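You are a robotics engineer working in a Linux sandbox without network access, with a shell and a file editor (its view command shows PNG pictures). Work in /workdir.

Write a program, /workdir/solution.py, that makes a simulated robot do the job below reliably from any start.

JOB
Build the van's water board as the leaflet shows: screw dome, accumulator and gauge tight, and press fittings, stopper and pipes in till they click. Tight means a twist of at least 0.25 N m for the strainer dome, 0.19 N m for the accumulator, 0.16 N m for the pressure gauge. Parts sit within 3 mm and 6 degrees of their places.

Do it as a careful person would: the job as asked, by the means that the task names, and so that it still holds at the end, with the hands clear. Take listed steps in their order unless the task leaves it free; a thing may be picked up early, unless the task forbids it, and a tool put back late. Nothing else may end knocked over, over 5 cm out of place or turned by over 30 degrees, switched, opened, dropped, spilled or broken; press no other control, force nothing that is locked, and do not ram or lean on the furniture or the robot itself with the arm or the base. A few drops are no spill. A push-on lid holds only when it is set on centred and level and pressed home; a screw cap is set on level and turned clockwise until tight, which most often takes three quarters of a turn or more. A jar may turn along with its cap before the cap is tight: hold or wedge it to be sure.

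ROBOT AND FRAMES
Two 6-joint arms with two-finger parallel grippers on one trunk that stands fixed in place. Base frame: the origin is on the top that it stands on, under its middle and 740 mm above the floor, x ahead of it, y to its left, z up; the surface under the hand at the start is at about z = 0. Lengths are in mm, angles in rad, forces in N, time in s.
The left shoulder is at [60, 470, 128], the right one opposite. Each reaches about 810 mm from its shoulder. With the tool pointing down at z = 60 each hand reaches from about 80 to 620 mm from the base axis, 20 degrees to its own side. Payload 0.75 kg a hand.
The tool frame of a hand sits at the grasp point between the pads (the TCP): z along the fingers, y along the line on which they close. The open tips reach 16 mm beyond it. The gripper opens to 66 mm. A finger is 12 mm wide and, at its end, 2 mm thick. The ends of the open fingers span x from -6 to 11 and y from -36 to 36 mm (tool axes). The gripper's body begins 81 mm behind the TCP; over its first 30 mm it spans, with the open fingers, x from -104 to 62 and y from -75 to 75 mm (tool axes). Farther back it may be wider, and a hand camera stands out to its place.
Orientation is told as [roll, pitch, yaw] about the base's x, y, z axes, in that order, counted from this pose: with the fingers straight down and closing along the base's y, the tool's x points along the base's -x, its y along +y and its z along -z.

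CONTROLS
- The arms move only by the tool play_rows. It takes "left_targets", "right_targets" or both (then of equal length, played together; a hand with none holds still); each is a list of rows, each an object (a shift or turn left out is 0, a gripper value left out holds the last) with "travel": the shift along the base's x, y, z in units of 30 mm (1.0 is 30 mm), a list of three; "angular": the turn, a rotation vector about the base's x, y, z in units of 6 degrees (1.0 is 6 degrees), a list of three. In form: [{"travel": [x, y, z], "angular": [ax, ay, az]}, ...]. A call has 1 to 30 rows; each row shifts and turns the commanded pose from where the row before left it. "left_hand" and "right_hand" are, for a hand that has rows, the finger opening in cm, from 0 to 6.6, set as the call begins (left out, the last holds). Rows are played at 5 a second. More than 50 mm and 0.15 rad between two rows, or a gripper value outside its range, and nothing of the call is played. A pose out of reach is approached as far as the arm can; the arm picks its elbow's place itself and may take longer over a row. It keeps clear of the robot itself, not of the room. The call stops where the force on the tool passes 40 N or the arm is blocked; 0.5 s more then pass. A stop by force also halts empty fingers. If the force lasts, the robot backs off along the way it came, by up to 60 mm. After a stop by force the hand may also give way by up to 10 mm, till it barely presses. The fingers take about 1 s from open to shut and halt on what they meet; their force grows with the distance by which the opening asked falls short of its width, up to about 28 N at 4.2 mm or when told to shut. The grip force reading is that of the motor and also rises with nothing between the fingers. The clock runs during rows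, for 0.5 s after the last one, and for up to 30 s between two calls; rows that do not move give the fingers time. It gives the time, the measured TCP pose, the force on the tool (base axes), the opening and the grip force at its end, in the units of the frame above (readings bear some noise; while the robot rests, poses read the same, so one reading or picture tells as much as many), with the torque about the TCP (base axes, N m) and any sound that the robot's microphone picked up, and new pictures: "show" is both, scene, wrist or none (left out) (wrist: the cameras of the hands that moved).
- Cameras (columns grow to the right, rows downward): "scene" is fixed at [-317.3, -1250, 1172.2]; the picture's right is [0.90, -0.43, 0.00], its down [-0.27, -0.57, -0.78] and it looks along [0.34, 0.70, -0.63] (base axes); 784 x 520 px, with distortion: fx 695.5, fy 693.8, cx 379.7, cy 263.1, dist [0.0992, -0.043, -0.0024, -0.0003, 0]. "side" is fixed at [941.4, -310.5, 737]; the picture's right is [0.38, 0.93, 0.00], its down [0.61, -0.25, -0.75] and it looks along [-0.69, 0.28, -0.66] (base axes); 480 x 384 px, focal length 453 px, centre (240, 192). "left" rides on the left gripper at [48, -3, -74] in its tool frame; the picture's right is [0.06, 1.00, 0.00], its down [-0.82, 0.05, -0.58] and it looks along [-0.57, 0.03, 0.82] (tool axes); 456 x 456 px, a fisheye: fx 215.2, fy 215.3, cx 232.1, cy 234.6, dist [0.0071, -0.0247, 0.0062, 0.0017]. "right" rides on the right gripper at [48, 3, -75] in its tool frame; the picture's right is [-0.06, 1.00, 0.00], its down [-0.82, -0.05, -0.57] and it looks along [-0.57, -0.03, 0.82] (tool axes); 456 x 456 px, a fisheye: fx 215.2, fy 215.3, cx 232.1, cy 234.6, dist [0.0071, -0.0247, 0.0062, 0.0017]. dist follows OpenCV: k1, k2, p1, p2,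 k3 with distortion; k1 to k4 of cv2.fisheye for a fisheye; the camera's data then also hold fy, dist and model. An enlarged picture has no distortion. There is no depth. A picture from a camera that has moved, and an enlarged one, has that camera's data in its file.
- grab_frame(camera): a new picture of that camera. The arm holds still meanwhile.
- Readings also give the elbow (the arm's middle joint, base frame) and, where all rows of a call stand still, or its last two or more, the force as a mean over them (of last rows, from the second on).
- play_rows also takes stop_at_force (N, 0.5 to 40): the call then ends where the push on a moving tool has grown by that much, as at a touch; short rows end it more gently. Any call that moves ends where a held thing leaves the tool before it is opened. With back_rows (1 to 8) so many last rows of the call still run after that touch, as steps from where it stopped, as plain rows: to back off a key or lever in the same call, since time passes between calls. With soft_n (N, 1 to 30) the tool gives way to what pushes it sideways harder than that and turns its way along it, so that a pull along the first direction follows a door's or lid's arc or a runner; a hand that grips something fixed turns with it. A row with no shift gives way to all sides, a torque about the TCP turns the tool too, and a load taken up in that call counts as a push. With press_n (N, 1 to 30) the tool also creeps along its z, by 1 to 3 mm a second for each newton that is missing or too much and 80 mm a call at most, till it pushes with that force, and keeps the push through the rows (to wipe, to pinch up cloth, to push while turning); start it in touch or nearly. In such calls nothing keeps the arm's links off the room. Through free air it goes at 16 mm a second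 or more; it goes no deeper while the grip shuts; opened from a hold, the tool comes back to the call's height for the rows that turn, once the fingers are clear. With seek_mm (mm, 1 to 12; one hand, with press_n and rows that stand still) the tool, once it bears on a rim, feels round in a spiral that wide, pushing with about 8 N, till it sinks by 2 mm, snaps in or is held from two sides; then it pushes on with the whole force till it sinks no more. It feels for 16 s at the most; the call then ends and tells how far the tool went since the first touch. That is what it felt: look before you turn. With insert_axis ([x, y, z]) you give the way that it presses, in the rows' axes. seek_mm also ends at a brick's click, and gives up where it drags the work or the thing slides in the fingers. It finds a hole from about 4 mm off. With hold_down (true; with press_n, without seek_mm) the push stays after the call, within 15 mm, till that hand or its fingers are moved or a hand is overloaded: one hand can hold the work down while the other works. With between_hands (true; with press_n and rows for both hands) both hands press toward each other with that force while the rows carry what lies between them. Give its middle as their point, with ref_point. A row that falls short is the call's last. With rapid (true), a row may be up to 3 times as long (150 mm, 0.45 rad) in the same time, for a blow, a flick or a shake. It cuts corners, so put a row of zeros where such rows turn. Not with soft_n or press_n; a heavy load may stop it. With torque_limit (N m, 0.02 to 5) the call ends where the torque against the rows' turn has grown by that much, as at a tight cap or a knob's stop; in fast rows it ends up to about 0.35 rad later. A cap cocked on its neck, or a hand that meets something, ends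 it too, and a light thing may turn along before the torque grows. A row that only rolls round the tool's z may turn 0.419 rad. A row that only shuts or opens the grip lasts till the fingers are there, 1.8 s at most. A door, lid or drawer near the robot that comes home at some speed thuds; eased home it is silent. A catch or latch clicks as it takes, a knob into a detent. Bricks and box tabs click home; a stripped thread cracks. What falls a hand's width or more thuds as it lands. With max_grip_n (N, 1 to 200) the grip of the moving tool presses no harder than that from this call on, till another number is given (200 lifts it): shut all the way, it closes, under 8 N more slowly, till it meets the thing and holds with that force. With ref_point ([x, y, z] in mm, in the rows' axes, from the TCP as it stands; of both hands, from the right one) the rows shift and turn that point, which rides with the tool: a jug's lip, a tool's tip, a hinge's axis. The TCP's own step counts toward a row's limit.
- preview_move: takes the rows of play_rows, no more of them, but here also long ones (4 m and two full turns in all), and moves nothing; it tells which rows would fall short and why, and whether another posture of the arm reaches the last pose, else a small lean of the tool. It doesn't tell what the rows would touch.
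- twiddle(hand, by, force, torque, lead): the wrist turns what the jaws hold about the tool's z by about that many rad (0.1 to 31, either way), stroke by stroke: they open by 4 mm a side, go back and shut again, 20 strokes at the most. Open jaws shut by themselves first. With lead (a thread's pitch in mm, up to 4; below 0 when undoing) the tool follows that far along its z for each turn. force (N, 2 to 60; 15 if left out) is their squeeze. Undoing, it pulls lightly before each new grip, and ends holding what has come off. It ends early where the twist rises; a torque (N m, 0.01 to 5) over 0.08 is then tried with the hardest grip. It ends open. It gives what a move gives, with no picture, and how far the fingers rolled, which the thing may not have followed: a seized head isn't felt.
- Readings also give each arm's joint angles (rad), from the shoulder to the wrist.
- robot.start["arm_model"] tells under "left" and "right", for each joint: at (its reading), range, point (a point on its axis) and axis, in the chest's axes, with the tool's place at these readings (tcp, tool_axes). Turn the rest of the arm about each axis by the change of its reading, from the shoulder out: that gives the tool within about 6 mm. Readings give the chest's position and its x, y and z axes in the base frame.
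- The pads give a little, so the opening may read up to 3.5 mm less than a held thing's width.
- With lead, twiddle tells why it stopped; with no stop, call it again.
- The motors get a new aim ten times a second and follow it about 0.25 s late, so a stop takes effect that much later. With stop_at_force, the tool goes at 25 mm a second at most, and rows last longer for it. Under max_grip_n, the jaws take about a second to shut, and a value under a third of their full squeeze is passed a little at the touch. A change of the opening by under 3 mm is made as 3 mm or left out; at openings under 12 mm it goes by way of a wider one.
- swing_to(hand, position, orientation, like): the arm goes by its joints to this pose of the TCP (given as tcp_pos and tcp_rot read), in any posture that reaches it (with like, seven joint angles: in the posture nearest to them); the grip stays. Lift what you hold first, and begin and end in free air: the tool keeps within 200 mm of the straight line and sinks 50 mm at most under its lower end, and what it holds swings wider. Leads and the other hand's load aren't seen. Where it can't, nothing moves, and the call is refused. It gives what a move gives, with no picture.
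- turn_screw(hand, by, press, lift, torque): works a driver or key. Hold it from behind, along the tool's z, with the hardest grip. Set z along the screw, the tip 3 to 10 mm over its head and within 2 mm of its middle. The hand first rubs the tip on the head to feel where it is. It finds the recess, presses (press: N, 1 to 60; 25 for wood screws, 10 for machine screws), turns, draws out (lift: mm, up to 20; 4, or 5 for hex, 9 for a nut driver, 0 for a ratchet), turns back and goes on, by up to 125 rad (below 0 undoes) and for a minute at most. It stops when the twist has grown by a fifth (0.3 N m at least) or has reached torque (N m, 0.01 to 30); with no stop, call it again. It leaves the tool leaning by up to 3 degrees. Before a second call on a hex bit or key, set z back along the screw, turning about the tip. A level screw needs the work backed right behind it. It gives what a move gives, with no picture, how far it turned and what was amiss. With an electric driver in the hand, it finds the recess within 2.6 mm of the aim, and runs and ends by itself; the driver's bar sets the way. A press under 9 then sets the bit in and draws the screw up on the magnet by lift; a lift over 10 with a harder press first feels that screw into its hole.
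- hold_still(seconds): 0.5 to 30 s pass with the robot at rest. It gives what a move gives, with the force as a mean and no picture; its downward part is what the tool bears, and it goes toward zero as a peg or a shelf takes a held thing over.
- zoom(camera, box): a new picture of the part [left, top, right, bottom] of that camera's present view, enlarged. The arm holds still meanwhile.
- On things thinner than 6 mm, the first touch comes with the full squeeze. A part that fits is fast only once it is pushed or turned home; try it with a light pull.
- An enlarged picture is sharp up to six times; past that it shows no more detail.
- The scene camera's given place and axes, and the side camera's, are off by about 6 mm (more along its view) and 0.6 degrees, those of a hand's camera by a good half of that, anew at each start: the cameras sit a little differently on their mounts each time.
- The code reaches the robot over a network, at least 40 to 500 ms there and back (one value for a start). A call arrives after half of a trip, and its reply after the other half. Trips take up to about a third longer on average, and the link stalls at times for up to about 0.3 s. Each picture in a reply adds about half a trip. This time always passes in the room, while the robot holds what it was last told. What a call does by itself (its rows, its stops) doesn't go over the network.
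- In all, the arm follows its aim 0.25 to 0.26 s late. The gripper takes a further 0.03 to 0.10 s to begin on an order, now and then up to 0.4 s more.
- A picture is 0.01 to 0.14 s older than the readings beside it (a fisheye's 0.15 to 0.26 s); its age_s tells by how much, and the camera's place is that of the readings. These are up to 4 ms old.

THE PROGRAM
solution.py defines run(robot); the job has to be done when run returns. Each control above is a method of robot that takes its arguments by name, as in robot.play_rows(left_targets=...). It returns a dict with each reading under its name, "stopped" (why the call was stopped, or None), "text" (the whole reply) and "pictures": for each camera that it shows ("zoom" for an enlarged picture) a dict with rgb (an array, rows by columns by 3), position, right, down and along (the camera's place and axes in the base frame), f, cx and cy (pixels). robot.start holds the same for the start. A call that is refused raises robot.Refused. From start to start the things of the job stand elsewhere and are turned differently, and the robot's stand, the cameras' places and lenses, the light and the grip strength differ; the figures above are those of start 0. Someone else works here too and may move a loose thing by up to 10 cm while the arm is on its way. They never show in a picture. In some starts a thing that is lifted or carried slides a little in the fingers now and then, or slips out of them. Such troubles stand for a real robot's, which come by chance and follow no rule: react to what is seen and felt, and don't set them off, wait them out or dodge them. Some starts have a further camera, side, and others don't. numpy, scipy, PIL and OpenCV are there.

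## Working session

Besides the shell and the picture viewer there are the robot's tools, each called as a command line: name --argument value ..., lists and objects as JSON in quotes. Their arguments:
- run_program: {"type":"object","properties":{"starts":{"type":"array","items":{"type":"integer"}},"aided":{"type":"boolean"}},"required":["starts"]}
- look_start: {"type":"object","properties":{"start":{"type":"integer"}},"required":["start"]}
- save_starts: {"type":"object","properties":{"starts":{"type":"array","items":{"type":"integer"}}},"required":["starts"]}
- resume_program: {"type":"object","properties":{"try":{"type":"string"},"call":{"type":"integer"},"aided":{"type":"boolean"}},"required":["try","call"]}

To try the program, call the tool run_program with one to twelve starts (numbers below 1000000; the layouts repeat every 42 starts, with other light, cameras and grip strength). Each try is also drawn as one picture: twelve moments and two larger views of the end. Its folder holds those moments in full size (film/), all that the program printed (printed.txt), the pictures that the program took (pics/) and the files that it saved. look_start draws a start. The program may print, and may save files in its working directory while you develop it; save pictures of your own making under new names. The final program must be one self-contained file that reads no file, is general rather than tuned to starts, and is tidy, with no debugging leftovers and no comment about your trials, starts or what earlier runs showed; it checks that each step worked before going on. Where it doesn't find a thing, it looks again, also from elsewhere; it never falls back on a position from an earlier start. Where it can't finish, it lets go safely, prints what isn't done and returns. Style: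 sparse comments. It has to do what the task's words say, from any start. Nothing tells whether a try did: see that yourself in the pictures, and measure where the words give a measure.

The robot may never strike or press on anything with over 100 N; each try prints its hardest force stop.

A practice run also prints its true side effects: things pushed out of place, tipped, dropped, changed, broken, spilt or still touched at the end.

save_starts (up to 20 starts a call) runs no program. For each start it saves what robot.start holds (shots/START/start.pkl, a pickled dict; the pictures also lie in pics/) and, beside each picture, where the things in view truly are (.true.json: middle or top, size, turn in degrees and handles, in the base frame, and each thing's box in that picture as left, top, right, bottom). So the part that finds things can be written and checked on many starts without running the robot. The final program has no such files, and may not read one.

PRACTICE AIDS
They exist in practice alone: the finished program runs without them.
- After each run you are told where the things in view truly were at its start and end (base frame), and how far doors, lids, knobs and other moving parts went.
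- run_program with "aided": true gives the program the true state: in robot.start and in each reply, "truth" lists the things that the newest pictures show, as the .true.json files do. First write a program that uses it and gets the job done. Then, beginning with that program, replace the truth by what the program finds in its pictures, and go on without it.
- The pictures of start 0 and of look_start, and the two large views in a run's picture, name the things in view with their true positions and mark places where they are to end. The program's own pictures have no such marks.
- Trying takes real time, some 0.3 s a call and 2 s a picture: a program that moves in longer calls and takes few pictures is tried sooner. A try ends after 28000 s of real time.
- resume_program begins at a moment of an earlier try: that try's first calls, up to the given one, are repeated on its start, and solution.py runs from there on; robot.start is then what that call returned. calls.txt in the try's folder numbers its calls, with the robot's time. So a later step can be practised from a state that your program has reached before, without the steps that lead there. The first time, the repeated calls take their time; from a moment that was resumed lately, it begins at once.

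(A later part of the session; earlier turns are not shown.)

run_program --starts '[4203,4206,4209,4215,4218,4224,4226,4229,4235,4236,4237,4239]'

```text
start 4203: the program ran to its end; ended at 1582 s after 858 calls; force stops 0; side effects: none; picture: runs/053_start4203/film.png
truly, at the start (base frame, mm): dome seal middle [325.0, 230.0, 19.0], turned -90.0 degrees; strainer screen middle [200.0, 215.0, 31.0], turned -77.0 degrees; strainer dome middle [252.0, 377.0, 34.0], turned 95.0 degrees; accumulator middle [410.0, 230.0, 81.0], turned -90.0 degrees; pressure gauge middle [478.0, 318.0, 23.0], turned -34.0 degrees; check fitting middle [316.0, -341.0, 21.0], turned 73.0 degrees; pipe tail middle [380.0, -320.0, 49.0], turned -90.0 degrees; check fitting middle [303.0, -232.0, 21.0], turned 24.0 degrees; pipe tail middle [380.0, -390.0, 49.0], turned -90.0 degrees; check fitting middle [241.0, -443.0, 21.0], turned 18.0 degrees; pipe tail middle [380.0, -250.0, 49.0], turned -90.0 degrees; port stopper middle [223.0, -396.0, 20.0], turned 64.0 degrees; manifold plate middle [340.0, -20.0, 36.0], turned -90.0 degrees; water kit board middle [330.0, -20.0, 15.0], turned -90.0 degrees; water board leaflet middle [593.0, -90.0, 133.0], turned -91.0 degrees
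truly, at the end (base frame, mm): dome seal middle [381.0, 88.0, 51.0], turned -86.0 degrees; strainer screen middle [381.0, 88.0, 73.0], turned 99.0 degrees; strainer dome middle [381.0, 88.0, 78.0], turned 92.0 degrees; accumulator middle [381.0, -20.0, 107.0], turned -49.0 degrees; pressure gauge middle [381.0, -125.0, 66.0], turned 49.0 degrees; check fitting middle [293.0, 88.0, 67.0], turned -127.0 degrees; pipe tail middle [293.0, 88.0, 119.0], turned 4.0 degrees; check fitting middle [293.0, 16.0, 67.0], turned -150.0 degrees; pipe tail middle [293.0, 16.0, 119.0], turned -144.0 degrees; check fitting middle [293.0, -56.0, 67.0], turned 157.0 degrees; pipe tail middle [293.0, -56.0, 119.0], turned -45.0 degrees; port stopper middle [293.0, -128.0, 55.0], turned -105.0 degrees; orange t-shirt middle [398.0, -757.0, 32.0], its own corners (two of the hem, then the upper outer ends) [[337.0, -761.0, 2.0], [390.0, -755.0, 1.0], [431.0, -858.0, 1.0], [347.0, -682.0, 1.0]], the middle of its top edge [481.0, -766.0, 3.0], 18% lying open
truly, parts that move: label printer cover turns from 0 (shut) to 110 (open) degrees: -0 at the start, -0 to -0 on the way, -0 at the end
accumulator: it is not where it was
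The water board is built.

start 4206: the program ran to its end; ended at 1647 s after 885 calls; force stops 0; side effects: none; picture: runs/053_start4206/film.png
truly, at the start (base frame, mm): dome seal middle [325.0, 230.0, 19.0], turned -90.0 degrees; strainer screen middle [499.0, 348.0, 15.0], turned 87.0 degrees; strainer dome middle [313.0, 315.0, 34.0], turned 111.0 degrees; accumulator middle [100.0, 250.0, 27.0], turned -47.0 degrees; pressure gauge middle [469.0, 258.0, 32.0], turned -83.0 degrees; check fitting middle [440.0, -433.0, 21.0], turned 154.0 degrees; pipe tail middle [380.0, -320.0, 49.0], turned -90.0 degrees; check fitting middle [202.0, -284.0, 21.0], turned 72.0 degrees; pipe tail middle [380.0, -390.0, 49.0], turned -90.0 degrees; check fitting middle [258.0, -448.0, 21.0], turned 73.0 degrees; pipe tail middle [380.0, -250.0, 49.0], turned -90.0 degrees; port stopper middle [415.0, -368.0, 20.0], turned 107.0 degrees; manifold plate middle [340.0, -20.0, 36.0], turned -90.0 degrees; water kit board middle [330.0, -20.0, 15.0], turned -90.0 degrees; water board leaflet middle [592.0, 6.0, 133.0], turned -89.0 degrees
truly, at the end (base frame, mm): dome seal middle [381.0, 88.0, 51.0], turned 130.0 degrees; strainer screen middle [381.0, 88.0, 73.0], turned -95.0 degrees; strainer dome middle [381.0, 88.0, 78.0], turned 107.0 degrees; accumulator middle [381.0, -20.0, 107.0], turned 38.0 degrees; pressure gauge middle [381.0, -125.0, 66.0], turned -100.0 degrees; check fitting middle [293.0, 88.0, 67.0], turned -139.0 degrees; pipe tail middle [293.0, 88.0, 119.0], turned -143.0 degrees; check fitting middle [293.0, 16.0, 67.0], turned -148.0 degrees; pipe tail middle [293.0, 16.0, 119.0], turned -162.0 degrees; check fitting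 middle [293.0, -56.0, 67.0], turned -163.0 degrees; pipe tail middle [293.0, -56.0, 119.0], turned -180.0 degrees; port stopper middle [293.0, -128.0, 55.0], turned -77.0 degrees; orange t-shirt middle [398.0, -757.0, 32.0], its own corners (two of the hem, then the upper outer ends) [[337.0, -761.0, 2.0], [390.0, -755.0, 1.0], [431.0, -858.0, 1.0], [347.0, -682.0, 1.0]], the middle of its top edge [481.0, -766.0, 3.0], 18% lying open
The water board is built.

start 4209: the program ran to its end; ended at 1685 s after 832 calls; force stops 0; side effects: none; picture: runs/053_start4209/film.png
truly, at the start (base frame, mm): dome seal middle [325.0, 230.0, 19.0], turned -90.0 degrees; strainer screen middle [209.0, 95.0, 31.0], turned 28.0 degrees; strainer dome middle [303.0, 407.0, 34.0], turned 43.0 degrees; accumulator middle [410.0, 230.0, 81.0], turned -90.0 degrees; pressure gauge middle [450.0, 325.0, 32.0], turned -122.0 degrees; check fitting middle [345.0, -417.0, 21.0], turned 81.0 degrees; pipe tail middle [380.0, -320.0, 49.0], turned -90.0 degrees; check fitting middle [216.0, -63.0, 21.0], turned 83.0 degrees; pipe tail middle [380.0, -390.0, 49.0], turned -90.0 degrees; check fitting middle [471.0, -271.0, 21.0], turned -57.0 degrees; pipe tail middle [380.0, -250.0, 49.0], turned -90.0 degrees; port stopper middle [498.0, -349.0, 11.0], turned 14.0 degrees; manifold plate middle [340.0, -20.0, 36.0], turned -90.0 degrees; water kit board middle [330.0, -20.0, 15.0], turned -90.0 degrees; water board leaflet middle [588.0, 3.0, 133.0], turned -91.0 degrees
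truly, at the end (base frame, mm): dome seal middle [381.0, 88.0, 51.0], turned -86.0 degrees; strainer screen middle [381.0, 88.0, 73.0], turned 144.0 degrees; strainer dome middle [381.0, 88.0, 78.0], turned 39.0 degrees; accumulator middle [381.0, -20.0, 107.0], turned -39.0 degrees; pressure gauge middle [381.0, -125.0, 66.0], turned 175.0 degrees; check fitting middle [293.0, 88.0, 67.0], turned -150.0 degrees; pipe tail middle [293.0, 88.0, 119.0], turned -133.0 degrees; check fitting middle [293.0, 16.0, 67.0], turned -151.0 degrees; pipe tail middle [293.0, 16.0, 119.0], turned -159.0 degrees; check fitting middle [293.0, -56.0, 67.0], turned 155.0 degrees; pipe tail middle [293.0, -56.0, 119.0], turned 160.0 degrees; port stopper middle [293.0, -128.0, 55.0], turned 26.0 degrees; orange t-shirt middle [398.0, -757.0, 32.0], its own corners (two of the hem, then the upper outer ends) [[337.0, -761.0, 2.0], [390.0, -755.0, 1.0], [431.0, -858.0, 1.0], [347.0, -682.0, 1.0]], the middle of its top edge [481.0, -766.0, 3.0], 18% lying open
truly, parts that move: label printer cover turns from 0 (shut) to 110 (open) degrees: -0 at the start, -0 to -0 on the way, -0 at the end
The water board is built.

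start 4215: the program ran to its end; ended at 1684 s after 1007 calls; force stops 0; side effects: none; picture: runs/053_start4215/film.png
truly, at the start (base frame, mm): dome seal middle [325.0, 230.0, 19.0], turned -90.0 degrees; strainer screen middle [249.0, 436.0, 15.0], turned -2.0 degrees; strainer dome middle [205.0, 320.0, 34.0], turned 121.0 degrees; accumulator middle [410.0, 230.0, 81.0], turned -90.0 degrees; pressure gauge middle [348.0, 326.0, 32.0], turned 24.0 degrees; check fitting middle [223.0, -433.0, 21.0], turned 49.0 degrees; pipe tail middle [380.0, -320.0, 49.0], turned -90.0 degrees; check fitting middle [198.0, -247.0, 21.0], turned -133.0 degrees; pipe tail middle [380.0, -390.0, 49.0], turned -90.0 degrees; check fitting middle [325.0, -434.0, 21.0], turned -35.0 degrees; pipe tail middle [380.0, -250.0, 49.0], turned -90.0 degrees; port stopper middle [344.0, -244.0, 20.0], turned -164.0 degrees; manifold plate middle [340.0, -20.0, 36.0], turned -90.0 degrees; water kit board middle [330.0, -20.0, 15.0], turned -90.0 degrees; water board leaflet middle [595.0, -19.0, 133.0], turned -91.0 degrees
truly, at the end (base frame, mm): dome seal middle [382.0, 88.0, 51.0], turned 156.0 degrees; strainer screen middle [381.0, 88.0, 73.0], turned 34.0 degrees; strainer dome middle [382.0, 88.0, 78.0], turned 118.0 degrees; accumulator middle [381.0, -20.0, 107.0], turned 169.0 degrees; pressure gauge middle [381.0, -125.0, 66.0], turned 103.0 degrees; check fitting middle [294.0, 88.0, 67.0], turned 179.0 degrees; pipe tail middle [294.0, 88.0, 119.0], turned -147.0 degrees; check fitting middle [294.0, 16.0, 67.0], turned -150.0 degrees; pipe tail middle [294.0, 16.0, 119.0], turned -154.0 degrees; check fitting middle [293.0, -56.0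, 67.0], turned -167.0 degrees; pipe tail middle [293.0, -56.0, 119.0], turned 176.0 degrees; port stopper middle [293.0, -128.0, 55.0], turned -108.0 degrees; orange t-shirt middle [398.0, -757.0, 32.0], its own corners (two of the hem, then the upper outer ends) [[337.0, -761.0, 2.0], [390.0, -755.0, 1.0], [431.0, -858.0, 1.0], [347.0, -682.0, 1.0]], the middle of its top edge [481.0, -766.0, 3.0], 18% lying open
The water board is built.

start 4218: the program ran to its end; ended at 1582 s after 869 calls; force stops 0; side effects: none; picture: runs/053_start4218/film.png
truly, at the start (base frame, mm): dome seal middle [325.0, 230.0, 19.0], turned -90.0 degrees; strainer screen middle [198.0, 201.0, 31.0], turned -64.0 degrees; strainer dome middle [483.0, 364.0, 31.0], turned -74.0 degrees; accumulator middle [255.0, 312.0, 36.0], turned -64.0 degrees; pressure gauge middle [345.0, 372.0, 32.0], turned -78.0 degrees; check fitting middle [465.0, -383.0, 21.0], turned -16.0 degrees; pipe tail middle [380.0, -320.0, 49.0], turned -90.0 degrees; check fitting middle [192.0, -363.0, 21.0], turned 173.0 degrees; pipe tail middle [380.0, -390.0, 49.0], turned -90.0 degrees; check fitting middle [377.0, -455.0, 20.0], turned -126.0 degrees; pipe tail middle [380.0, -250.0, 49.0], turned -90.0 degrees; port stopper middle [545.0, -232.0, 11.0], turned 30.0 degrees; manifold plate middle [340.0, -20.0, 36.0], turned -90.0 degrees; water kit board middle [330.0, -20.0, 15.0], turned -90.0 degrees; water board leaflet middle [607.0, 1.0, 133.0], turned -90.0 degrees
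truly, at the end (base frame, mm): dome seal middle [382.0, 88.0, 51.0], turned -87.0 degrees; strainer screen middle [382.0, 88.0, 73.0], turned -61.0 degrees; strainer dome middle [382.0, 88.0, 78.0], turned -105.0 degrees; accumulator middle [382.0, -20.0, 107.0], turned -158.0 degrees; pressure gauge middle [382.0, -125.0, 66.0], turned -164.0 degrees; check fitting middle [294.0, 88.0, 67.0], turned -134.0 degrees; pipe tail middle [294.0, 88.0, 119.0], turned -136.0 degrees; check fitting middle [294.0, 16.0, 67.0], turned -120.0 degrees; pipe tail middle [294.0, 16.0, 119.0], turned -140.0 degrees; check fitting middle [294.0, -56.0, 67.0], turned -165.0 degrees; pipe tail middle [294.0, -56.0, 119.0], turned 179.0 degrees; port stopper middle [294.0, -128.0, 55.0], turned -118.0 degrees; orange t-shirt middle [398.0, -757.0, 32.0], its own corners (two of the hem, then the upper outer ends) [[337.0, -761.0, 2.0], [390.0, -755.0, 1.0], [431.0, -858.0, 1.0], [347.0, -682.0, 1.0]], the middle of its top edge [481.0, -766.0, 3.0], 18% lying open
truly, parts that move: label printer cover turns from 0 (shut) to 110 (open) degrees: -0 at the start, -0 to -0 on the way, -0 at the end; label printer power button slides from 0 (shut) to 4 (open) mm: -0 at the start, -0 to -0 on the way, -0 at the end
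seal: it slipped out of the fingers
dome: it is not where it was
The water board is built.

start 4224: the program ran to its end; ended at 1512 s after 799 calls; force stops 0; side effects: none; picture: runs/053_start4224/film.png
truly, at the start (base frame, mm): dome seal middle [325.0, 230.0, 19.0], turned -90.0 degrees; strainer screen middle [466.0, 311.0, 31.0], turned -165.0 degrees; strainer dome middle [453.0, 413.0, 32.0], turned 148.0 degrees; accumulator middle [249.0, 217.0, 36.0], turned 79.0 degrees; pressure gauge middle [310.0, 397.0, 32.0], turned 82.0 degrees; check fitting middle [211.0, -257.0, 21.0], turned 150.0 degrees; pipe tail middle [380.0, -320.0, 49.0], turned -90.0 degrees; check fitting middle [223.0, -152.0, 21.0], turned -17.0 degrees; pipe tail middle [380.0, -390.0, 49.0], turned -90.0 degrees; check fitting middle [330.0, -262.0, 21.0], turned -103.0 degrees; pipe tail middle [380.0, -250.0, 49.0], turned -90.0 degrees; port stopper middle [209.0, -398.0, 20.0], turned 16.0 degrees; manifold plate middle [340.0, -20.0, 36.0], turned -90.0 degrees; water kit board middle [330.0, -20.0, 15.0], turned -90.0 degrees; water board leaflet middle [600.0, 20.0, 133.0], turned -89.0 degrees
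truly, at the end (base frame, mm): dome seal middle [380.0, 88.0, 51.0], turned 108.0 degrees; strainer screen middle [381.0, 88.0, 73.0], turned -170.0 degrees; strainer dome middle [381.0, 88.0, 78.0], turned 24.0 degrees; accumulator middle [381.0, -20.0, 107.0], turned 173.0 degrees; pressure gauge middle [381.0, -125.0, 66.0], turned 145.0 degrees; check fitting middle [293.0, 88.0, 67.0], turned -147.0 degrees; pipe tail middle [293.0, 88.0, 119.0], turned -138.0 degrees; check fitting middle [293.0, 16.0, 67.0], turned -167.0 degrees; pipe tail middle [293.0, 16.0, 119.0], turned -144.0 degrees; check fitting middle [293.0, -56.0, 67.0], turned 171.0 degrees; pipe tail middle [293.0, -56.0, 119.0], turned 162.0 degrees; port stopper middle [293.0, -128.0, 55.0], turned -76.0 degrees; orange t-shirt middle [398.0, -757.0, 32.0], its own corners (two of the hem, then the upper outer ends) [[337.0, -761.0, 2.0], [390.0, -755.0, 1.0], [431.0, -858.0, 1.0], [347.0, -682.0, 1.0]], the middle of its top edge [481.0, -766.0, 3.0], 18% lying open
The water board is built.

start 4226: the program ran to its end; ended at 1455 s after 805 calls; force stops 0; side effects: none; picture: runs/053_start4226/film.png
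truly, at the start (base frame, mm): dome seal middle [325.0, 230.0, 19.0], turned -90.0 degrees; strainer screen middle [191.0, -9.0, 31.0], turned -34.0 degrees; strainer dome middle [422.0, 405.0, 34.0], turned -131.0 degrees; accumulator middle [410.0, 230.0, 81.0], turned -90.0 degrees; pressure gauge middle [240.0, 350.0, 32.0], turned -180.0 degrees; check fitting middle [468.0, -433.0, 21.0], turned 19.0 degrees; pipe tail middle [380.0, -320.0, 49.0], turned -90.0 degrees; check fitting middle [397.0, -451.0, 21.0], turned -68.0 degrees; pipe tail middle [380.0, -390.0, 49.0], turned -90.0 degrees; check fitting middle [327.0, -444.0, 21.0], turned -42.0 degrees; pipe tail middle [380.0, -250.0, 49.0], turned -90.0 degrees; port stopper middle [207.0, -224.0, 20.0], turned 18.0 degrees; manifold plate middle [340.0, -20.0, 36.0], turned -90.0 degrees; water kit board middle [330.0, -20.0, 15.0], turned -90.0 degrees; water board leaflet middle [595.0, -22.0, 133.0], turned -88.0 degrees
truly, at the end (base frame, mm): dome seal middle [381.0, 89.0, 51.0], turned -74.0 degrees; strainer screen middle [382.0, 88.0, 73.0], turned 59.0 degrees; strainer dome middle [381.0, 88.0, 78.0], turned -175.0 degrees; accumulator middle [381.0, -20.0, 107.0], turned 176.0 degrees; pressure gauge middle [381.0, -125.0, 66.0], turned 111.0 degrees; check fitting middle [293.0, 88.0, 67.0], turned -166.0 degrees; pipe tail middle [293.0, 88.0, 119.0], turned -136.0 degrees; check fitting middle [293.0, 16.0, 67.0], turned -151.0 degrees; pipe tail middle [293.0, 16.0, 119.0], turned -143.0 degrees; check fitting middle [293.0, -56.0, 67.0], turned -90.0 degrees; pipe tail middle [293.0, -56.0, 119.0], turned -89.0 degrees; port stopper middle [293.0, -128.0, 55.0], turned -105.0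 degrees; orange t-shirt middle [398.0, -757.0, 32.0], its own corners (two of the hem, then the upper outer ends) [[337.0, -761.0, 2.0], [390.0, -755.0, 1.0], [431.0, -858.0, 1.0], [347.0, -682.0, 1.0]], the middle of its top edge [481.0, -766.0, 3.0], 18% lying open
truly, parts that move: label printer cover turns from 0 (shut) to 110 (open) degrees: -0 at the start, -0 to -0 on the way, -0 at the end
red fitting: it is not where it was
The water board is built.

start 4229: the program ran to its end; ended at 1790 s after 904 calls; force stops 0; side effects: none; picture: runs/053_start4229/film.png
truly, at the start (base frame, mm): dome seal middle [325.0, 230.0, 19.0], turned -90.0 degrees; strainer screen middle [414.0, 400.0, 31.0], turned 101.0 degrees; strainer dome middle [197.0, 20.0, 34.0], turned 30.0 degrees; accumulator middle [582.0, 227.0, 27.0], turned 168.0 degrees; pressure gauge middle [251.0, 254.0, 32.0], turned 29.0 degrees; check fitting middle [337.0, -403.0, 21.0], turned -66.0 degrees; pipe tail middle [380.0, -320.0, 49.0], turned -90.0 degrees; check fitting middle [220.0, -128.0, 21.0], turned 6.0 degrees; pipe tail middle [380.0, -390.0, 49.0], turned -90.0 degrees; check fitting middle [320.0, -281.0, 21.0], turned -47.0 degrees; pipe tail middle [380.0, -250.0, 49.0], turned -90.0 degrees; port stopper middle [222.0, -315.0, 20.0], turned 16.0 degrees; manifold plate middle [340.0, -20.0, 36.0], turned -90.0 degrees; water kit board middle [330.0, -20.0, 15.0], turned -90.0 degrees; water board leaflet middle [593.0, -100.0, 133.0], turned -91.0 degrees
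truly, at the end (base frame, mm): dome seal middle [381.0, 88.0, 51.0], turned -11.0 degrees; strainer screen middle [381.0, 88.0, 73.0], turned 34.0 degrees; strainer dome middle [381.0, 88.0, 78.0], turned 27.0 degrees; accumulator middle [381.0, -20.0, 107.0], turned 52.0 degrees; pressure gauge middle [381.0, -125.0, 66.0], turned -33.0 degrees; check fitting middle [293.0, 88.0, 67.0], turned -149.0 degrees; pipe tail middle [293.0, 88.0, 119.0], turned -155.0 degrees; check fitting middle [293.0, 16.0, 67.0], turned -149.0 degrees; pipe tail middle [293.0, 16.0, 119.0], turned -166.0 degrees; check fitting middle [293.0, -56.0, 67.0], turned -163.0 degrees; pipe tail middle [293.0, -56.0, 119.0], turned 44.0 degrees; port stopper middle [293.0, -128.0, 55.0], turned -77.0 degrees; orange t-shirt middle [398.0, -757.0, 32.0], its own corners (two of the hem, then the upper outer ends) [[337.0, -761.0, 2.0], [390.0, -755.0, 1.0], [431.0, -858.0, 1.0], [347.0, -682.0, 1.0]], the middle of its top edge [481.0, -766.0, 3.0], 18% lying open
gauge: it is not where it was
The water board is built.

start 4235: the program ran to its end; ended at 2512 s after 1500 calls; force stops 0; side effects: none; picture: runs/053_start4235/film.png
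truly, at the start (base frame, mm): dome seal middle [325.0, 230.0, 19.0], turned -90.0 degrees; strainer screen middle [498.0, 375.0, 15.0], turned -87.0 degrees; strainer dome middle [248.0, 340.0, 34.0], turned -95.0 degrees; accumulator middle [410.0, 230.0, 81.0], turned -90.0 degrees; pressure gauge middle [359.0, 341.0, 32.0], turned -82.0 degrees; check fitting middle [340.0, -427.0, 21.0], turned 119.0 degrees; pipe tail middle [380.0, -320.0, 49.0], turned -90.0 degrees; check fitting middle [212.0, -308.0, 21.0], turned 126.0 degrees; pipe tail middle [380.0, -390.0, 49.0], turned -90.0 degrees; check fitting middle [316.0, -327.0, 21.0], turned -141.0 degrees; pipe tail middle [380.0, -250.0, 49.0], turned -90.0 degrees; port stopper middle [132.0, -53.0, 11.0], turned 12.0 degrees; manifold plate middle [340.0, -20.0, 36.0], turned -90.0 degrees; water kit board middle [330.0, -20.0, 15.0], turned -90.0 degrees; water board leaflet middle [591.0, -16.0, 133.0], turned -90.0 degrees
truly, at the end (base frame, mm): dome seal middle [382.0, 88.0, 51.0], turned -74.0 degrees; strainer screen middle [382.0, 87.0, 73.0], turned -11.0 degrees; strainer dome middle [382.0, 88.0, 78.0], turned -127.0 degrees; accumulator middle [382.0, -20.0, 107.0], turned -63.0 degrees; pressure gauge middle [381.0, -125.0, 66.0], turned -125.0 degrees; check fitting middle [294.0, 88.0, 67.0], turned -178.0 degrees; pipe tail middle [294.0, 88.0, 119.0], turned -143.0 degrees; check fitting middle [294.0, 16.0, 67.0], turned -166.0 degrees; pipe tail middle [294.0, 16.0, 119.0], turned -162.0 degrees; check fitting middle [294.0, -56.0, 67.0], turned 166.0 degrees; pipe tail middle [294.0, -56.0, 119.0], turned -152.0 degrees; port stopper middle [293.0, -128.0, 55.0], turned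 11.0 degrees; orange t-shirt middle [398.0, -757.0, 32.0], its own corners (two of the hem, then the upper outer ends) [[337.0, -761.0, 2.0], [390.0, -755.0, 1.0], [431.0, -858.0, 1.0], [347.0, -682.0, 1.0]], the middle of its top edge [481.0, -766.0, 3.0], 18% lying open
Not done: dome

start 4236: the program ran to its end; ended at 1656 s after 955 calls; force stops 0; side effects: none; picture: runs/053_start4236/film.png
truly, at the start (base frame, mm): dome seal middle [325.0, 280.0, 19.0], turned -90.0 degrees; strainer screen middle [219.0, 219.0, 31.0], turned -164.0 degrees; strainer dome middle [248.0, 380.0, 34.0], turned -90.0 degrees; accumulator middle [410.0, 280.0, 81.0], turned -90.0 degrees; pressure gauge middle [208.0, 147.0, 32.0], turned 99.0 degrees; check fitting middle [301.0, -311.0, 21.0], turned -90.0 degrees; pipe tail middle [380.0, -270.0, 49.0], turned -90.0 degrees; check fitting middle [346.0, -308.0, 21.0], turned 66.0 degrees; pipe tail middle [380.0, -340.0, 49.0], turned -90.0 degrees; check fitting middle [193.0, -250.0, 21.0], turned -111.0 degrees; pipe tail middle [380.0, -200.0, 49.0], turned -90.0 degrees; port stopper middle [459.0, -305.0, 20.0], turned -62.0 degrees; manifold plate middle [340.0, 30.0, 36.0], turned -90.0 degrees; water kit board middle [330.0, 30.0, 15.0], turned -90.0 degrees; water board leaflet middle [586.0, -46.0, 133.0], turned -90.0 degrees
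truly, at the end (base frame, mm): dome seal middle [381.0, 139.0, 51.0], turned -73.0 degrees; strainer screen middle [382.0, 138.0, 73.0], turned -60.0 degrees; strainer dome middle [381.0, 138.0, 78.0], turned -97.0 degrees; accumulator middle [381.0, 30.0, 107.0], turned -10.0 degrees; pressure gauge middle [381.0, -75.0, 66.0], turned 104.0 degrees; check fitting middle [293.0, 138.0, 67.0], turned -135.0 degrees; pipe tail middle [293.0, 138.0, 119.0], turned -121.0 degrees; check fitting middle [293.0, 66.0, 67.0], turned -164.0 degrees; pipe tail middle [293.0, 66.0, 119.0], turned -153.0 degrees; check fitting middle [293.0, -6.0, 67.0], turned -31.0 degrees; pipe tail middle [293.0, -6.0, 119.0], turned -39.0 degrees; port stopper middle [293.0, -78.0, 55.0], turned -76.0 degrees; orange t-shirt middle [398.0, -707.0, 32.0], its own corners (two of the hem, then the upper outer ends) [[337.0, -711.0, 2.0], [390.0, -705.0, 1.0], [431.0, -808.0, 1.0], [347.0, -632.0, 1.0]], the middle of its top edge [481.0, -716.0, 3.0], 18% lying open
green fitting: it is not where it was
red fitting: it is not where it was
The water board is built.

start 4237: the program ran to its end; ended at 1500 s after 828 calls; force stops 0; side effects: none; picture: runs/053_start4237/film.png
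truly, at the start (base frame, mm): dome seal middle [325.0, 230.0, 19.0], turned -90.0 degrees; strainer screen middle [202.0, 379.0, 31.0], turned -55.0 degrees; strainer dome middle [244.0, 225.0, 34.0], turned -85.0 degrees; accumulator middle [410.0, 230.0, 81.0], turned -90.0 degrees; pressure gauge middle [199.0, 152.0, 32.0], turned -105.0 degrees; check fitting middle [200.0, -240.0, 21.0], turned -111.0 degrees; pipe tail middle [380.0, -320.0, 49.0], turned -90.0 degrees; check fitting middle [464.0, -244.0, 21.0], turned -4.0 degrees; pipe tail middle [380.0, -390.0, 49.0], turned -90.0 degrees; check fitting middle [464.0, -407.0, 21.0], turned 125.0 degrees; pipe tail middle [380.0, -250.0, 49.0], turned -90.0 degrees; port stopper middle [512.0, -360.0, 11.0], turned -15.0 degrees; manifold plate middle [340.0, -20.0, 36.0], turned -90.0 degrees; water kit board middle [330.0, -20.0, 15.0], turned -90.0 degrees; water board leaflet middle [610.0, -22.0, 133.0], turned -90.0 degrees
truly, at the end (base frame, mm): dome seal middle [382.0, 88.0, 51.0], turned 166.0 degrees; strainer screen middle [381.0, 88.0, 73.0], turned 154.0 degrees; strainer dome middle [381.0, 87.0, 78.0], turned -85.0 degrees; accumulator middle [381.0, -21.0, 107.0], turned 154.0 degrees; pressure gauge middle [381.0, -126.0, 66.0], turned -67.0 degrees; check fitting middle [293.0, 87.0, 67.0], turned -90.0 degrees; pipe tail middle [293.0, 87.0, 119.0], turned -171.0 degrees; check fitting middle [293.0, 15.0, 67.0], turned -157.0 degrees; pipe tail middle [293.0, 15.0, 119.0], turned 150.0 degrees; check fitting middle [293.0, -57.0, 67.0], turned 165.0 degrees; pipe tail middle [293.0, -57.0, 119.0], turned 30.0 degrees; port stopper middle [293.0, -129.0, 55.0], turned -16.0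 degrees; orange t-shirt middle [398.0, -757.0, 32.0], its own corners (two of the hem, then the upper outer ends) [[337.0, -761.0, 2.0], [390.0, -755.0, 1.0], [431.0, -858.0, 1.0], [347.0, -682.0, 1.0]], the middle of its top edge [481.0, -766.0, 3.0], 18% lying open
truly, parts that move: label printer cover turns from 0 (shut) to 110 (open) degrees: -0 at the start, -0 to -0 on the way, -0 at the end
gauge: the fingers do not get round it
The water board is built.

start 4239: the program ran to its end; ended at 1713 s after 855 calls; force stops 0; side effects: none; picture: runs/053_start4239/film.png
truly, at the start (base frame, mm): dome seal middle [325.0, 230.0, 19.0], turned -90.0 degrees; strainer screen middle [260.0, 191.0, 31.0], turned -147.0 degrees; strainer dome middle [343.0, 402.0, 34.0], turned -163.0 degrees; accumulator middle [252.0, 422.0, 34.0], turned 34.0 degrees; pressure gauge middle [497.0, 340.0, 16.0], turned 98.0 degrees; check fitting middle [495.0, -277.0, 13.0], turned -129.0 degrees; pipe tail middle [380.0, -320.0, 49.0], turned -90.0 degrees; check fitting middle [449.0, -496.0, 12.0], turned 139.0 degrees; pipe tail middle [380.0, -390.0, 49.0], turned -90.0 degrees; check fitting middle [359.0, -426.0, 21.0], turned 72.0 degrees; pipe tail middle [380.0, -250.0, 49.0], turned -90.0 degrees; port stopper middle [496.0, -407.0, 18.0], turned 20.0 degrees; manifold plate middle [340.0, -20.0, 36.0], turned -90.0 degrees; water kit board middle [330.0, -20.0, 15.0], turned -90.0 degrees; water board leaflet middle [597.0, -22.0, 133.0], turned -90.0 degrees
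truly, at the end (base frame, mm): dome seal middle [381.0, 88.0, 51.0], turned 106.0 degrees; strainer screen middle [381.0, 88.0, 73.0], turned 153.0 degrees; strainer dome middle [381.0, 88.0, 78.0], turned -171.0 degrees; accumulator middle [381.0, -20.0, 107.0], turned 170.0 degrees; pressure gauge middle [381.0, -125.0, 66.0], turned 85.0 degrees; check fitting middle [293.0, 88.0, 67.0], turned -15.0 degrees; pipe tail middle [293.0, 88.0, 119.0], turned 45.0 degrees; check fitting middle [293.0, 16.0, 67.0], turned 91.0 degrees; pipe tail middle [293.0, 16.0, 119.0], turned 82.0 degrees; check fitting middle [293.0, -56.0, 67.0], turned 140.0 degrees; pipe tail middle [293.0, -56.0, 119.0], turned 145.0 degrees; port stopper middle [293.0, -128.0, 55.0], turned 14.0 degrees; orange t-shirt middle [398.0, -757.0, 32.0], its own corners (two of the hem, then the upper outer ends) [[337.0, -761.0, 2.0], [390.0, -755.0, 1.0], [431.0, -858.0, 1.0], [347.0, -682.0, 1.0]], the middle of its top edge [481.0, -766.0, 3.0], 18% lying open
stopper: it is not where it was
The water board is built.
```

```bash
cd /workdir; ls; ls src tmp | head -150; wc -l solution.py; diff solution.py tmp/sol_053.py && echo same; cat build.sh; ls runs | tail -30
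```

```text
build.sh
pics
runs
shots
solution.py
src
start0
tmp
src:
10_base.py
20_shapes.py
30_view.py
40_world.py
50_find.py
60_arm.py
70_cell.py
75_plan.py
80_job.py

tmp:
P1.pkl
a.png
b.png
ba.py
cam.py
db.py
det0.pkl
det11.pkl
det12.pkl
det16.pkl
det17.pkl
det19.pkl
det25.pkl
det32.pkl
det33.pkl
det38.pkl
det39.pkl
det8.pkl
dev.py
e2036.pkl
ed.py
f2021.png
fixT.pkl
follow.py
geo.py
grip.py
guard.pkl
kfit.py
kfit2.py
kfit3.py
kin.pkl
kin0.py
lay.pkl
lay.py
lay2.py
loc1.py
meas.py
misc.py
mont.py
o.txt
o0.txt
o1
o1.txt
o2
pba.py
show.sh
sides.png
sol_021.py
sol_022.py
sol_035.py
sol_037.py
sol_050.py
sol_052.py
sol_053.py
src_025
src_034
src_035
src_050
src_052
src_053
stop50.png
stop50b.png
t1.py
t10.py
t11.py
t12.py
t13.py
t14.py
t15.py
t16.py
t17.py
t18.py
t19.py
t2.py
t20.py
t21.py
t22.py
t23.py
t24.py
t25.py
t26.py
t27.py
t3.py
t4.py
t40.py
t41.py
t42.py
t5.py
t6.py
t60.py
t61.py
t62.py
t63.py
t64.py
t65.py
t66.py
t67.py
t68.py
t7.py
t8.py
t9.py
v1.pkl
v2.pkl
x_dome.py
x_dump.py
x_exp.py
x_guard.py
x_id.py
x_log.py
x_peek.py
x_r.py
x_survey.py
1938 solution.py
same
#!/bin/bash
# usage: build.sh [extra files appended]
cd /workdir
cat src/[0-9]*.py "$@" > solution.py
python -m py_compile solution.py && rm -rf __pycache__
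050_start2047
050_start2048
050_start2049
050_start2054
050_start2063
051_start2036
052_start2036
052_start2044
052_start3003
052_start3009
052_start3012
052_start3016
052_start3019
052_start3022
052_start3023
052_start3024
052_start3034
052_start3038
053_start4203
053_start4206
053_start4209
053_start4215
053_start4218
053_start4224
053_start4226
053_start4229
053_start4235
053_start4236
053_start4237
053_start4239
```

```bash
cd /workdir; cat src/80_job.py
```

```text
# ---------------------------------------------------------------- the job

class Seat(NamedTuple):
    """Where a part goes. The heights are those of its lower end: fastened, set in loosely, at the mouth, and clear."""
    place: tuple
    home: float
    loose: float
    mouth: float
    clear: float
    grip_height: float = 0
    squeeze: float = 200
    twist: float = 0
    clicks: bool = False
    needs: str = None

    def at(self, height):
        return at([*self.place, height])

    @property
    def poses(self):
        return self.at(self.home), self.at(self.loose)


SEATS = {
    "seal": Seat(STRAINER, 49, 56, 61, 65),
    "screen": Seat(STRAINER, 51, 51, 61, 61, squeeze=14, needs="seal"),
    "dome": Seat(STRAINER, 53, 59, 61, 96, 30, twist=0.25, needs="screen"),
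    "accumulator": Seat(TANK_BOSS, 43, 49.5, 55, 55, 78, twist=0.19),
    "gauge": Seat(GAUGE_BOSS, 43, 48.5, 55, 55, 42, twist=0.16),
    **{f"{name} fitting": Seat(PORTS[name], 37, 38.5, 55, 55, 50, clicks=True) for name in COLOURS},
    "stopper": Seat(PORTS["spare"], 37, 39.5, 55, 55, clicks=True),
    **{f"{name} pipe": Seat(PORTS[name], 79, 80.5, 97, 97, 54, clicks=True, needs=f"{name} fitting") for name in COLOURS},
}
STEPS = [["seal"], ["screen"], ["dome"], ["accumulator"], ["gauge"],
         [f"{name} fitting" for name in COLOURS] + ["stopper"], [f"{name} pipe" for name in COLOURS]]
FINGERTIP = 16.5
ARM_DRAG, WRIST_DRAG, MOST_TURN = 5.5, 0.15, 32.0


def seated(part, height, within=3.0):
    """Tells whether the part stands over its seat with its lower end no higher than that."""
    upward = abs(part.axis[2]) if part.kind in REVERSIBLE else part.axis[2]
    end = part.centre - part.axis * np.sign(part.axis[2]) * part.length / 2
    return (part.seen and upward > np.cos(0.04 * within) and norm(end[:2] - SEATS[part.name].place) < within
            and end[2] < height + within * 0.7)


def set_in(part):
    return seated(part, SEATS[part.name].loose, 9 if part.kind == "seal" else 4.5)


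def plumb(T, place):
    return pose(between(T[:3, 2], -Z) @ T[:3, :3], place)


class Job(Cell):
    taken = None

    def install(self, part):
        seat = SEATS[part.name]
        pushes = 0
        for attempt in range(10):
            try:
                if not part.seen:
                    self.search(part, seat.poses)
                if not set_in(part) or pushes == 3:
                    aside = norm(part.centre[:2] - seat.place) > 20
                    if attempt and aside and seat.needs and not self.confirm(self.parts[seat.needs]):
                        return
                    pushes = 0
                    self.move(part)
                elif seat.twist:
                    self.screw(part)
                elif seat.clicks:
                    self.push_home(part)
                elif not seated(part, seat.home, 2):
                    pushes += 1
                    self.push_down(part, 12 if part.kind == "screen" else 47 if pushes == 1 else 43.6)
                if seated(part, seat.home) if part.fast else not (seat.twist or seat.clicks) and seated(part, seat.home, 2):
                    part.done = True
                    return
            except (Trouble, self.robot.Refused, np.linalg.LinAlgError) as trouble:
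                print(f"{part.name}: {trouble}")
                self.let_go()

    def confirm(self, part):
        """Looks whether an installed part is still in its seat, and installs it again if not."""
        self.check(part)
        part.done = seated(part, SEATS[part.name].home)
        if not part.done:
            self.install(part)
        return part.done

    def let_go(self):
        """Puts back what a hand holds, and draws the hands away."""
        for arm in self.arms:
            with contextlib.suppress(Trouble, self.robot.Refused):
                if arm.held and not set_in(arm.held):
                    arm.glide(shifted(arm.T, Z * LIFT))
                    self.set_down(arm.held, self.taken)
            with contextlib.suppress(Trouble, self.robot.Refused):
                if arm.held and not set_in(arm.held):
                    arm.glide(dropped(arm.held, arm.held.T) @ inv(arm.hold), push=0)
                    arm.held.seen = False
            with contextlib.suppress(Trouble, self.robot.Refused):
                if arm.held or arm.room(arm.q[None], self.obstacles(), 12)[0] < 10:
                    self.release(arm, min(arm.width + 12, OPEN))
        self.withdraw()

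    def move(self, part):
        """Takes the part to its seat, or to a place from which it can be taken there."""
        seat = SEATS[part.name]
        goal = seat.at(seat.clear if part.kind == "seal" else seat.loose)
        leg = plan(part, goal, seat.clear + 22 - goal[2, 3], self.arms, self.obstacles(but=[part]))
        if not leg:
            part.seen = False
            raise Trouble("no grasp has room")
        take, put = leg
        part.T, part.fast = take.T, False
        with take.arm.trying(take.tool):
            self.pick(part, take)
        with put.arm.trying(put.tool):
            if put.T is not goal:
                return self.set_down(part, put)
            {"seal": self.lower_over_neck, "dome": self.start_thread}.get(part.kind, self.insert)(part, put)
            self.release(put.arm, put.opening)
        self.check(part)

    def pick(self, part, take):
        arm = take.arm
        self.park(self.other(arm))
        arm.grip(take.opening)
        self.travel(arm, arm.solve(backed(take.tool, APPROACH))[0])
        views = [self.look(arm)]
        rivals = self.rivals(part, views) if part.kind == "stopper" else ()
        if not self.track(part, views, [2, 2, 0.7], [0.02, 0.02, 0.06], rivals) or part.axis @ take.T[:3, 2] < 0:
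            part.seen = False
            raise Trouble("it is not where it was")
        middle = apply(take.T, part.middle)
        tool = shifted(pose(between(take.T[:3, 2], part.axis), np.zeros(3)) @ shifted(take.tool, -middle), part.centre)
        arm.reach(backed(tool, 32), 2)
        if arm.reach(tool, 1.2, step=7) > 4:
            part.seen = False
            raise Trouble("the fingers do not get round it")
        arm.grip(0, SEATS[part.name].squeeze)
        if not -4 < arm.width - take.span < 2:
            part.seen = False
            raise Trouble("the fingers missed it")
        slip = gap(inv(arm.T) @ tool, np.eye(4)) * [1, 0, 1, 0, 1, 0]
        arm.held, arm.hold = part, nudged(np.eye(4), slip) @ inv(tool) @ part.T
        self.taken = take._replace(T=part.T)
        loose = [other for other in self.known(but=[part]) if not other.done]
        arm.glide(shifted(arm.T, LIFT * way_out(part, loose)), step=7)

    @staticmethod
    def carrying(put, T):
        """The tool's pose, turned as in the plan, that has the held part at T."""
        tools = T @ pose(spin(2, compass(720)), np.zeros(3)) @ inv(put.arm.hold)
        return tools[norm(gap(tools, put.tool)[:, 3:]).argmin()]

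    @staticmethod
    def release(arm, opening):
        arm.held = None
        arm.grip(opening)
        arm.glide(backed(arm.T, APPROACH))

    def set_down(self, part, put):
        arm = put.arm
        self.park(self.other(arm))
        self.travel(arm, arm.solve(self.carrying(put, shifted(put.T, Z * LIFT)))[0])
        with contextlib.suppress(Trouble):
            self.measure(arm, [self.look(arm)])
        if arm.reach(self.carrying(put, shifted(put.T, Z * 4)), 1.5) < 3:
            arm.glide(self.carrying(put, put.T), push=1)
        self.release(arm, put.opening)
        self.track(part, [self.look(arm)], [4, 4, 0.7], [0.02, 0.02, 0.1])

    def hover(self, part, put):
        """Holds the part just over its seat, measured from two sides."""
        arm, seat = put.arm, SEATS[part.name]
        self.travel(arm, arm.solve(self.carrying(put, seat.at(seat.clear + 22)))[0])
        watcher = self.other(arm)
        watcher.grip(OPEN)
        later = [solid for way in (0, APPROACH) for solid in arm.solids_at(arm.solve(backed(put.tool, way))[0], put.opening)]
        self.measure(arm, self.inspect(watcher, np.r_[seat.place, seat.clear + 8], 150, [self.look(arm)], [part], later))
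        arm.reach(self.carrying(put, seat.at(seat.clear + 6)), 2.5)
        self.measure(arm, [self.look(arm), self.look(watcher)])

    def lower_over_neck(self, part, put):
        """Brings the part so low that neither it nor the fingertips quite touch the neck."""
        seat = SEATS[part.name]
        self.hover(part, put)
        tool = self.carrying(put, seat.at(seat.mouth + 2.5))
        if put.arm.reach(shifted(tool, Z * max(seat.mouth + 2.5 + FINGERTIP - tool[2, 3], 0)), 0.7, step=7) > 5:
            raise Trouble("it does not go over the neck")

    def start_thread(self, part, put):
        """Sets the part on its neck and begins to turn it, until it withstands a light pull."""
        def turned(by):
            return neck @ pose(spin(2, -by), np.zeros(3)) @ inv(neck) @ tool

        arm, seat = put.arm, SEATS[part.name]
        neck, turns = seat.at(seat.loose), np.array([0.3, 0.4, 0.5, 0.6])
        for _ in range(3):
            self.hover(part, put)
            tool = self.carrying(put, neck)
            q, slack = arm.solve(turned(turns))
            free = (slack > 0) & (arm.body_room(q, self.obstacles(but=[part]) + self.other(arm).solids(), 6) > 5)
            try:
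                if arm.reach(shifted(tool, 5 * Z), 0.7, step=7) < 4:
                    arm.glide(tool, step=2, push=2)
                    arm.glide(turned(turns[np.cumprod(free) > 0].max(initial=0.2)), step=5, push=2)
                    arm.glide(shifted(arm.T, 6.5 * Z), step=3, push=0)
                    if -arm.read("wrist_force")[2] > ARM_DRAG + 3:
                        return arm.press(0)
            except Trouble:
                if not arm.held:
                    raise
            arm.glide(pose(turned(-0.15)[:3, :3], arm.T[:3, 3]), step=6, push=0)
            arm.glide(shifted(turned(-0.15), Z * (seat.clear + 10 - seat.loose)))
        raise Trouble("it does not take the thread")

    def insert(self, part, put):
        arm, seat = put.arm, SEATS[part.name]
        for _ in range(3):
            self.hover(part, put)
            if self.enter(part, put):
                break
            arm.glide(self.carrying(put, seat.at(seat.clear + 10)))
        else:
            raise Trouble("it does not go in")
        arm.glide(self.carrying(put, seat.at(seat.loose)), step=3, push=3)
        if seat.clicks and seat.grip_height and angle(arm.T[:3, 2], -Z) < 1:
            part.fast = self.click(arm, (14, 22, 28))
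        arm.press(0)

    def enter(self, part, put):
        """Lowers the part into the mouth, circling if it stands on the rim. Tells whether it went in."""
        arm, seat = put.arm, SEATS[part.name]
        inside = max(seat.mouth - 3.5, seat.loose + 2.5)
        if arm.reach(self.carrying(put, seat.at(seat.mouth + 2.5)), 0.7, step=6) > 4:
            return False
        arm.glide(self.carrying(put, seat.at(inside - 2)), step=2, push=3)
        for radius in (1.2, 2.2, 3.2):
            if part.T[2, 3] > inside:
                circle = shifted(self.carrying(put, seat.at(inside)), spin(2, compass(12)) @ X * radius)
                arm.follow(arm.solve(circle)[0], step=1, push=4)
        return part.T[2, 3] < inside and norm(part.T[:2, 3] - seat.place) < 7

    def click(self, arm, pushes):
        """Pushes ever harder until it clicks. Tells whether it did."""
        self.state["sounds"].clear()
        for push in pushes:
            arm.press(push)
            if push > 20 and re.search("snap|click", " ".join(self.state["sounds"])):
                return True
        return False

    def check(self, part):
        """Looks from two sides at how the part stands in its seat."""
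        seat = SEATS[part.name]
        middle = np.r_[seat.place, seat.home + part.length / 2]
        views = []
        for arm in sorted(self.arms, key=lambda arm: norm(arm.T[:3, 3] - middle)):
            if norm(arm.T[:3, 3] - middle) < 200:
                views.append(self.look(arm))
            else:
                views = self.inspect(arm, middle, 170, views, but=[part])
        self.track(part, views, also=seat.poses)

    @contextlib.contextmanager
    def straddling(self, part, height, opening, across=(0, 0)):
        """Keeps a hand over the seated part, in line with it, with the TCP at that height of the part.
        across: the line on which the fingers should stand."""
        place = np.r_[SEATS[part.name].place, part.centre[2] - part.length / 2 + height]
        arm = min(self.arms, key=lambda arm: norm(arm.shoulder - place))
        lean, turn = grid((0, 0.25, 0.5), np.linspace(-np.pi / 2, np.pi / 2, 13)).T
        tools = aim(place, arm.heading(place), np.array([0 * lean, lean, lean]), turn)
        tools[2] = backed(tools[2], max(part.length - height + 32, 20))
        q, slack = arm.solve(tools)
        obstacles = self.obstacles(but=[part])
        room = np.min([arm.body_room(way, obstacles, 8) for way in q], 0)
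        best = (lean + np.abs(turn) - 12 * np.abs(tools[0, :, :2, 1] @ across) - room / 2
                + 40 * np.maximum(0.2 - slack[2], 0) + arm.risk(q[2]) / 4).argmin()
        self.park(self.other(arm))
        arm.grip(opening)
        with arm.trying(tools[2, best]):
            self.travel(arm, q[2, best])
            self.look(arm)
            arm.reach(tools[2, best], 1.5)
            if lean[best]:
                arm.glide(tools[1, best], step=7)
            arm.reach(tools[0, best], 0.7, step=7)
            yield arm
            arm.press(0)
            arm.grip(opening)
            arm.follow(q[:, best], step=10)

    def push_down(self, part, opening):
        """Pushes the seal down the neck with both fingertips, or the screen into its recess."""
        seat = SEATS[part.name]
        height = part.length + FINGERTIP + 3 + part.radius * norm(part.axis[:2])
        across = unit(part.axis[:2] + RANDOM.normal(0, 0.03, 2))
        with self.straddling(part, height, opening, across) as arm:
            arm.glide(shifted(arm.T, Z * (seat.home + part.length + FINGERTIP - arm.T[2, 3])), step=2, push=3)
            for push in (8, 16, 24):
                arm.press(push)
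                if arm.T[2, 3] < seat.home + part.length + FINGERTIP + 0.5:
                    break
        self.check(part)

    def push_home(self, part):
        height = SEATS[part.name].grip_height
        with self.straddling(part, height or part.length + FINGERTIP + 2, 2 * part.radius + 12 if height else 0) as arm:
            arm.grip(0)
            part.fast = self.click(arm, (5, 16, 23, 28, 31))
        self.check(part)
        part.fast = part.fast or seated(part, SEATS[part.name].home - 1.5)

    def screw(self, part):
        """Runs the part down stroke by stroke with a light grip, then tightens it with a firm one."""
        def grip_at(roll, squeeze):
            arm.reach(plumb(arm.T, place), 1.5)
            arm.follow([np.r_[arm.q[:5], roll * arm.sign]])
            arm.reach(plumb(arm.T, place), 0.8)
            arm.grip(0, squeeze)
            if abs(arm.width + 1 - 2 * part.radius) > 3:
                part.seen = False
                raise Trouble("the fingers missed it")
            arm.press(3)

        seat = SEATS[part.name]
        opening = min(2 * part.radius + 13, OPEN)
        place = np.r_[seat.place, (seat.home + seat.loose) / 2 + seat.grip_height]
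        drags = [WRIST_DRAG]
        with self.straddling(part, seat.grip_height, opening) as arm:
            first, stroke = self.free_stroke(arm, part)
            for _ in range(int(MOST_TURN / stroke) + 3):
                grip_at(first, 16)
                try:
                    arm.twist(stroke, torque_limit=0.12)
                    drags.append(arm.torque)
                except Stalled:
                    arm.grip(opening)
                    grip_at(np.clip(arm.q[5] * arm.sign, first, first + stroke - 0.2), 200)
                    part.fast = arm.wind_up(1.5 * seat.twist + np.median(drags) + 0.14)
                arm.grip(opening)
                if part.fast:
                    break
        self.check(part)

    def free_stroke(self, arm, part):
        """The beginning and the length of the longest turn for which the hand has room."""
        rolls = np.arange(-2.6, 2.65, 0.1)
        postures = np.c_[np.tile(arm.solve(shifted(arm.T, -5 * Z))[0][:5], (len(rolls), 1)), rolls * arm.sign]
        room = arm.room(postures, self.obstacles(but=[part]), 2)
        now = np.abs(rolls - arm.q[5] * arm.sign).argmin()
        blocked = np.r_[-2.7, rolls[room < room[now] - 1.5], 2.7]
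        low, high = blocked[blocked < rolls[now]].max() + 0.1, blocked[blocked > rolls[now]].min() - 0.1
        stroke = np.clip(high - low, 0.5, 3.8)
        return (low + high - stroke) / 2, stroke

    def build(self):
        for arm in self.arms:
            self.look(arm, self.robot.start["pictures"][arm.name])
        for _ in range(3):
            with contextlib.suppress(Trouble, self.robot.Refused):
                if not all(part.seen for part in self.parts.values()):
                    self.survey()
        for step in STEPS:
            for name in step * 2:
                part, needs = self.parts[name], SEATS[name].needs
                if not part.done and (not needs or self.parts[needs].done):
                    self.install(part)
        self.withdraw()
        undone = [name for name in SEATS if not self.parts[name].done]
        print("Not done: " + ", ".join(undone) if undone else "The water board is built.")


def run(robot):
    Job(robot).build()
```

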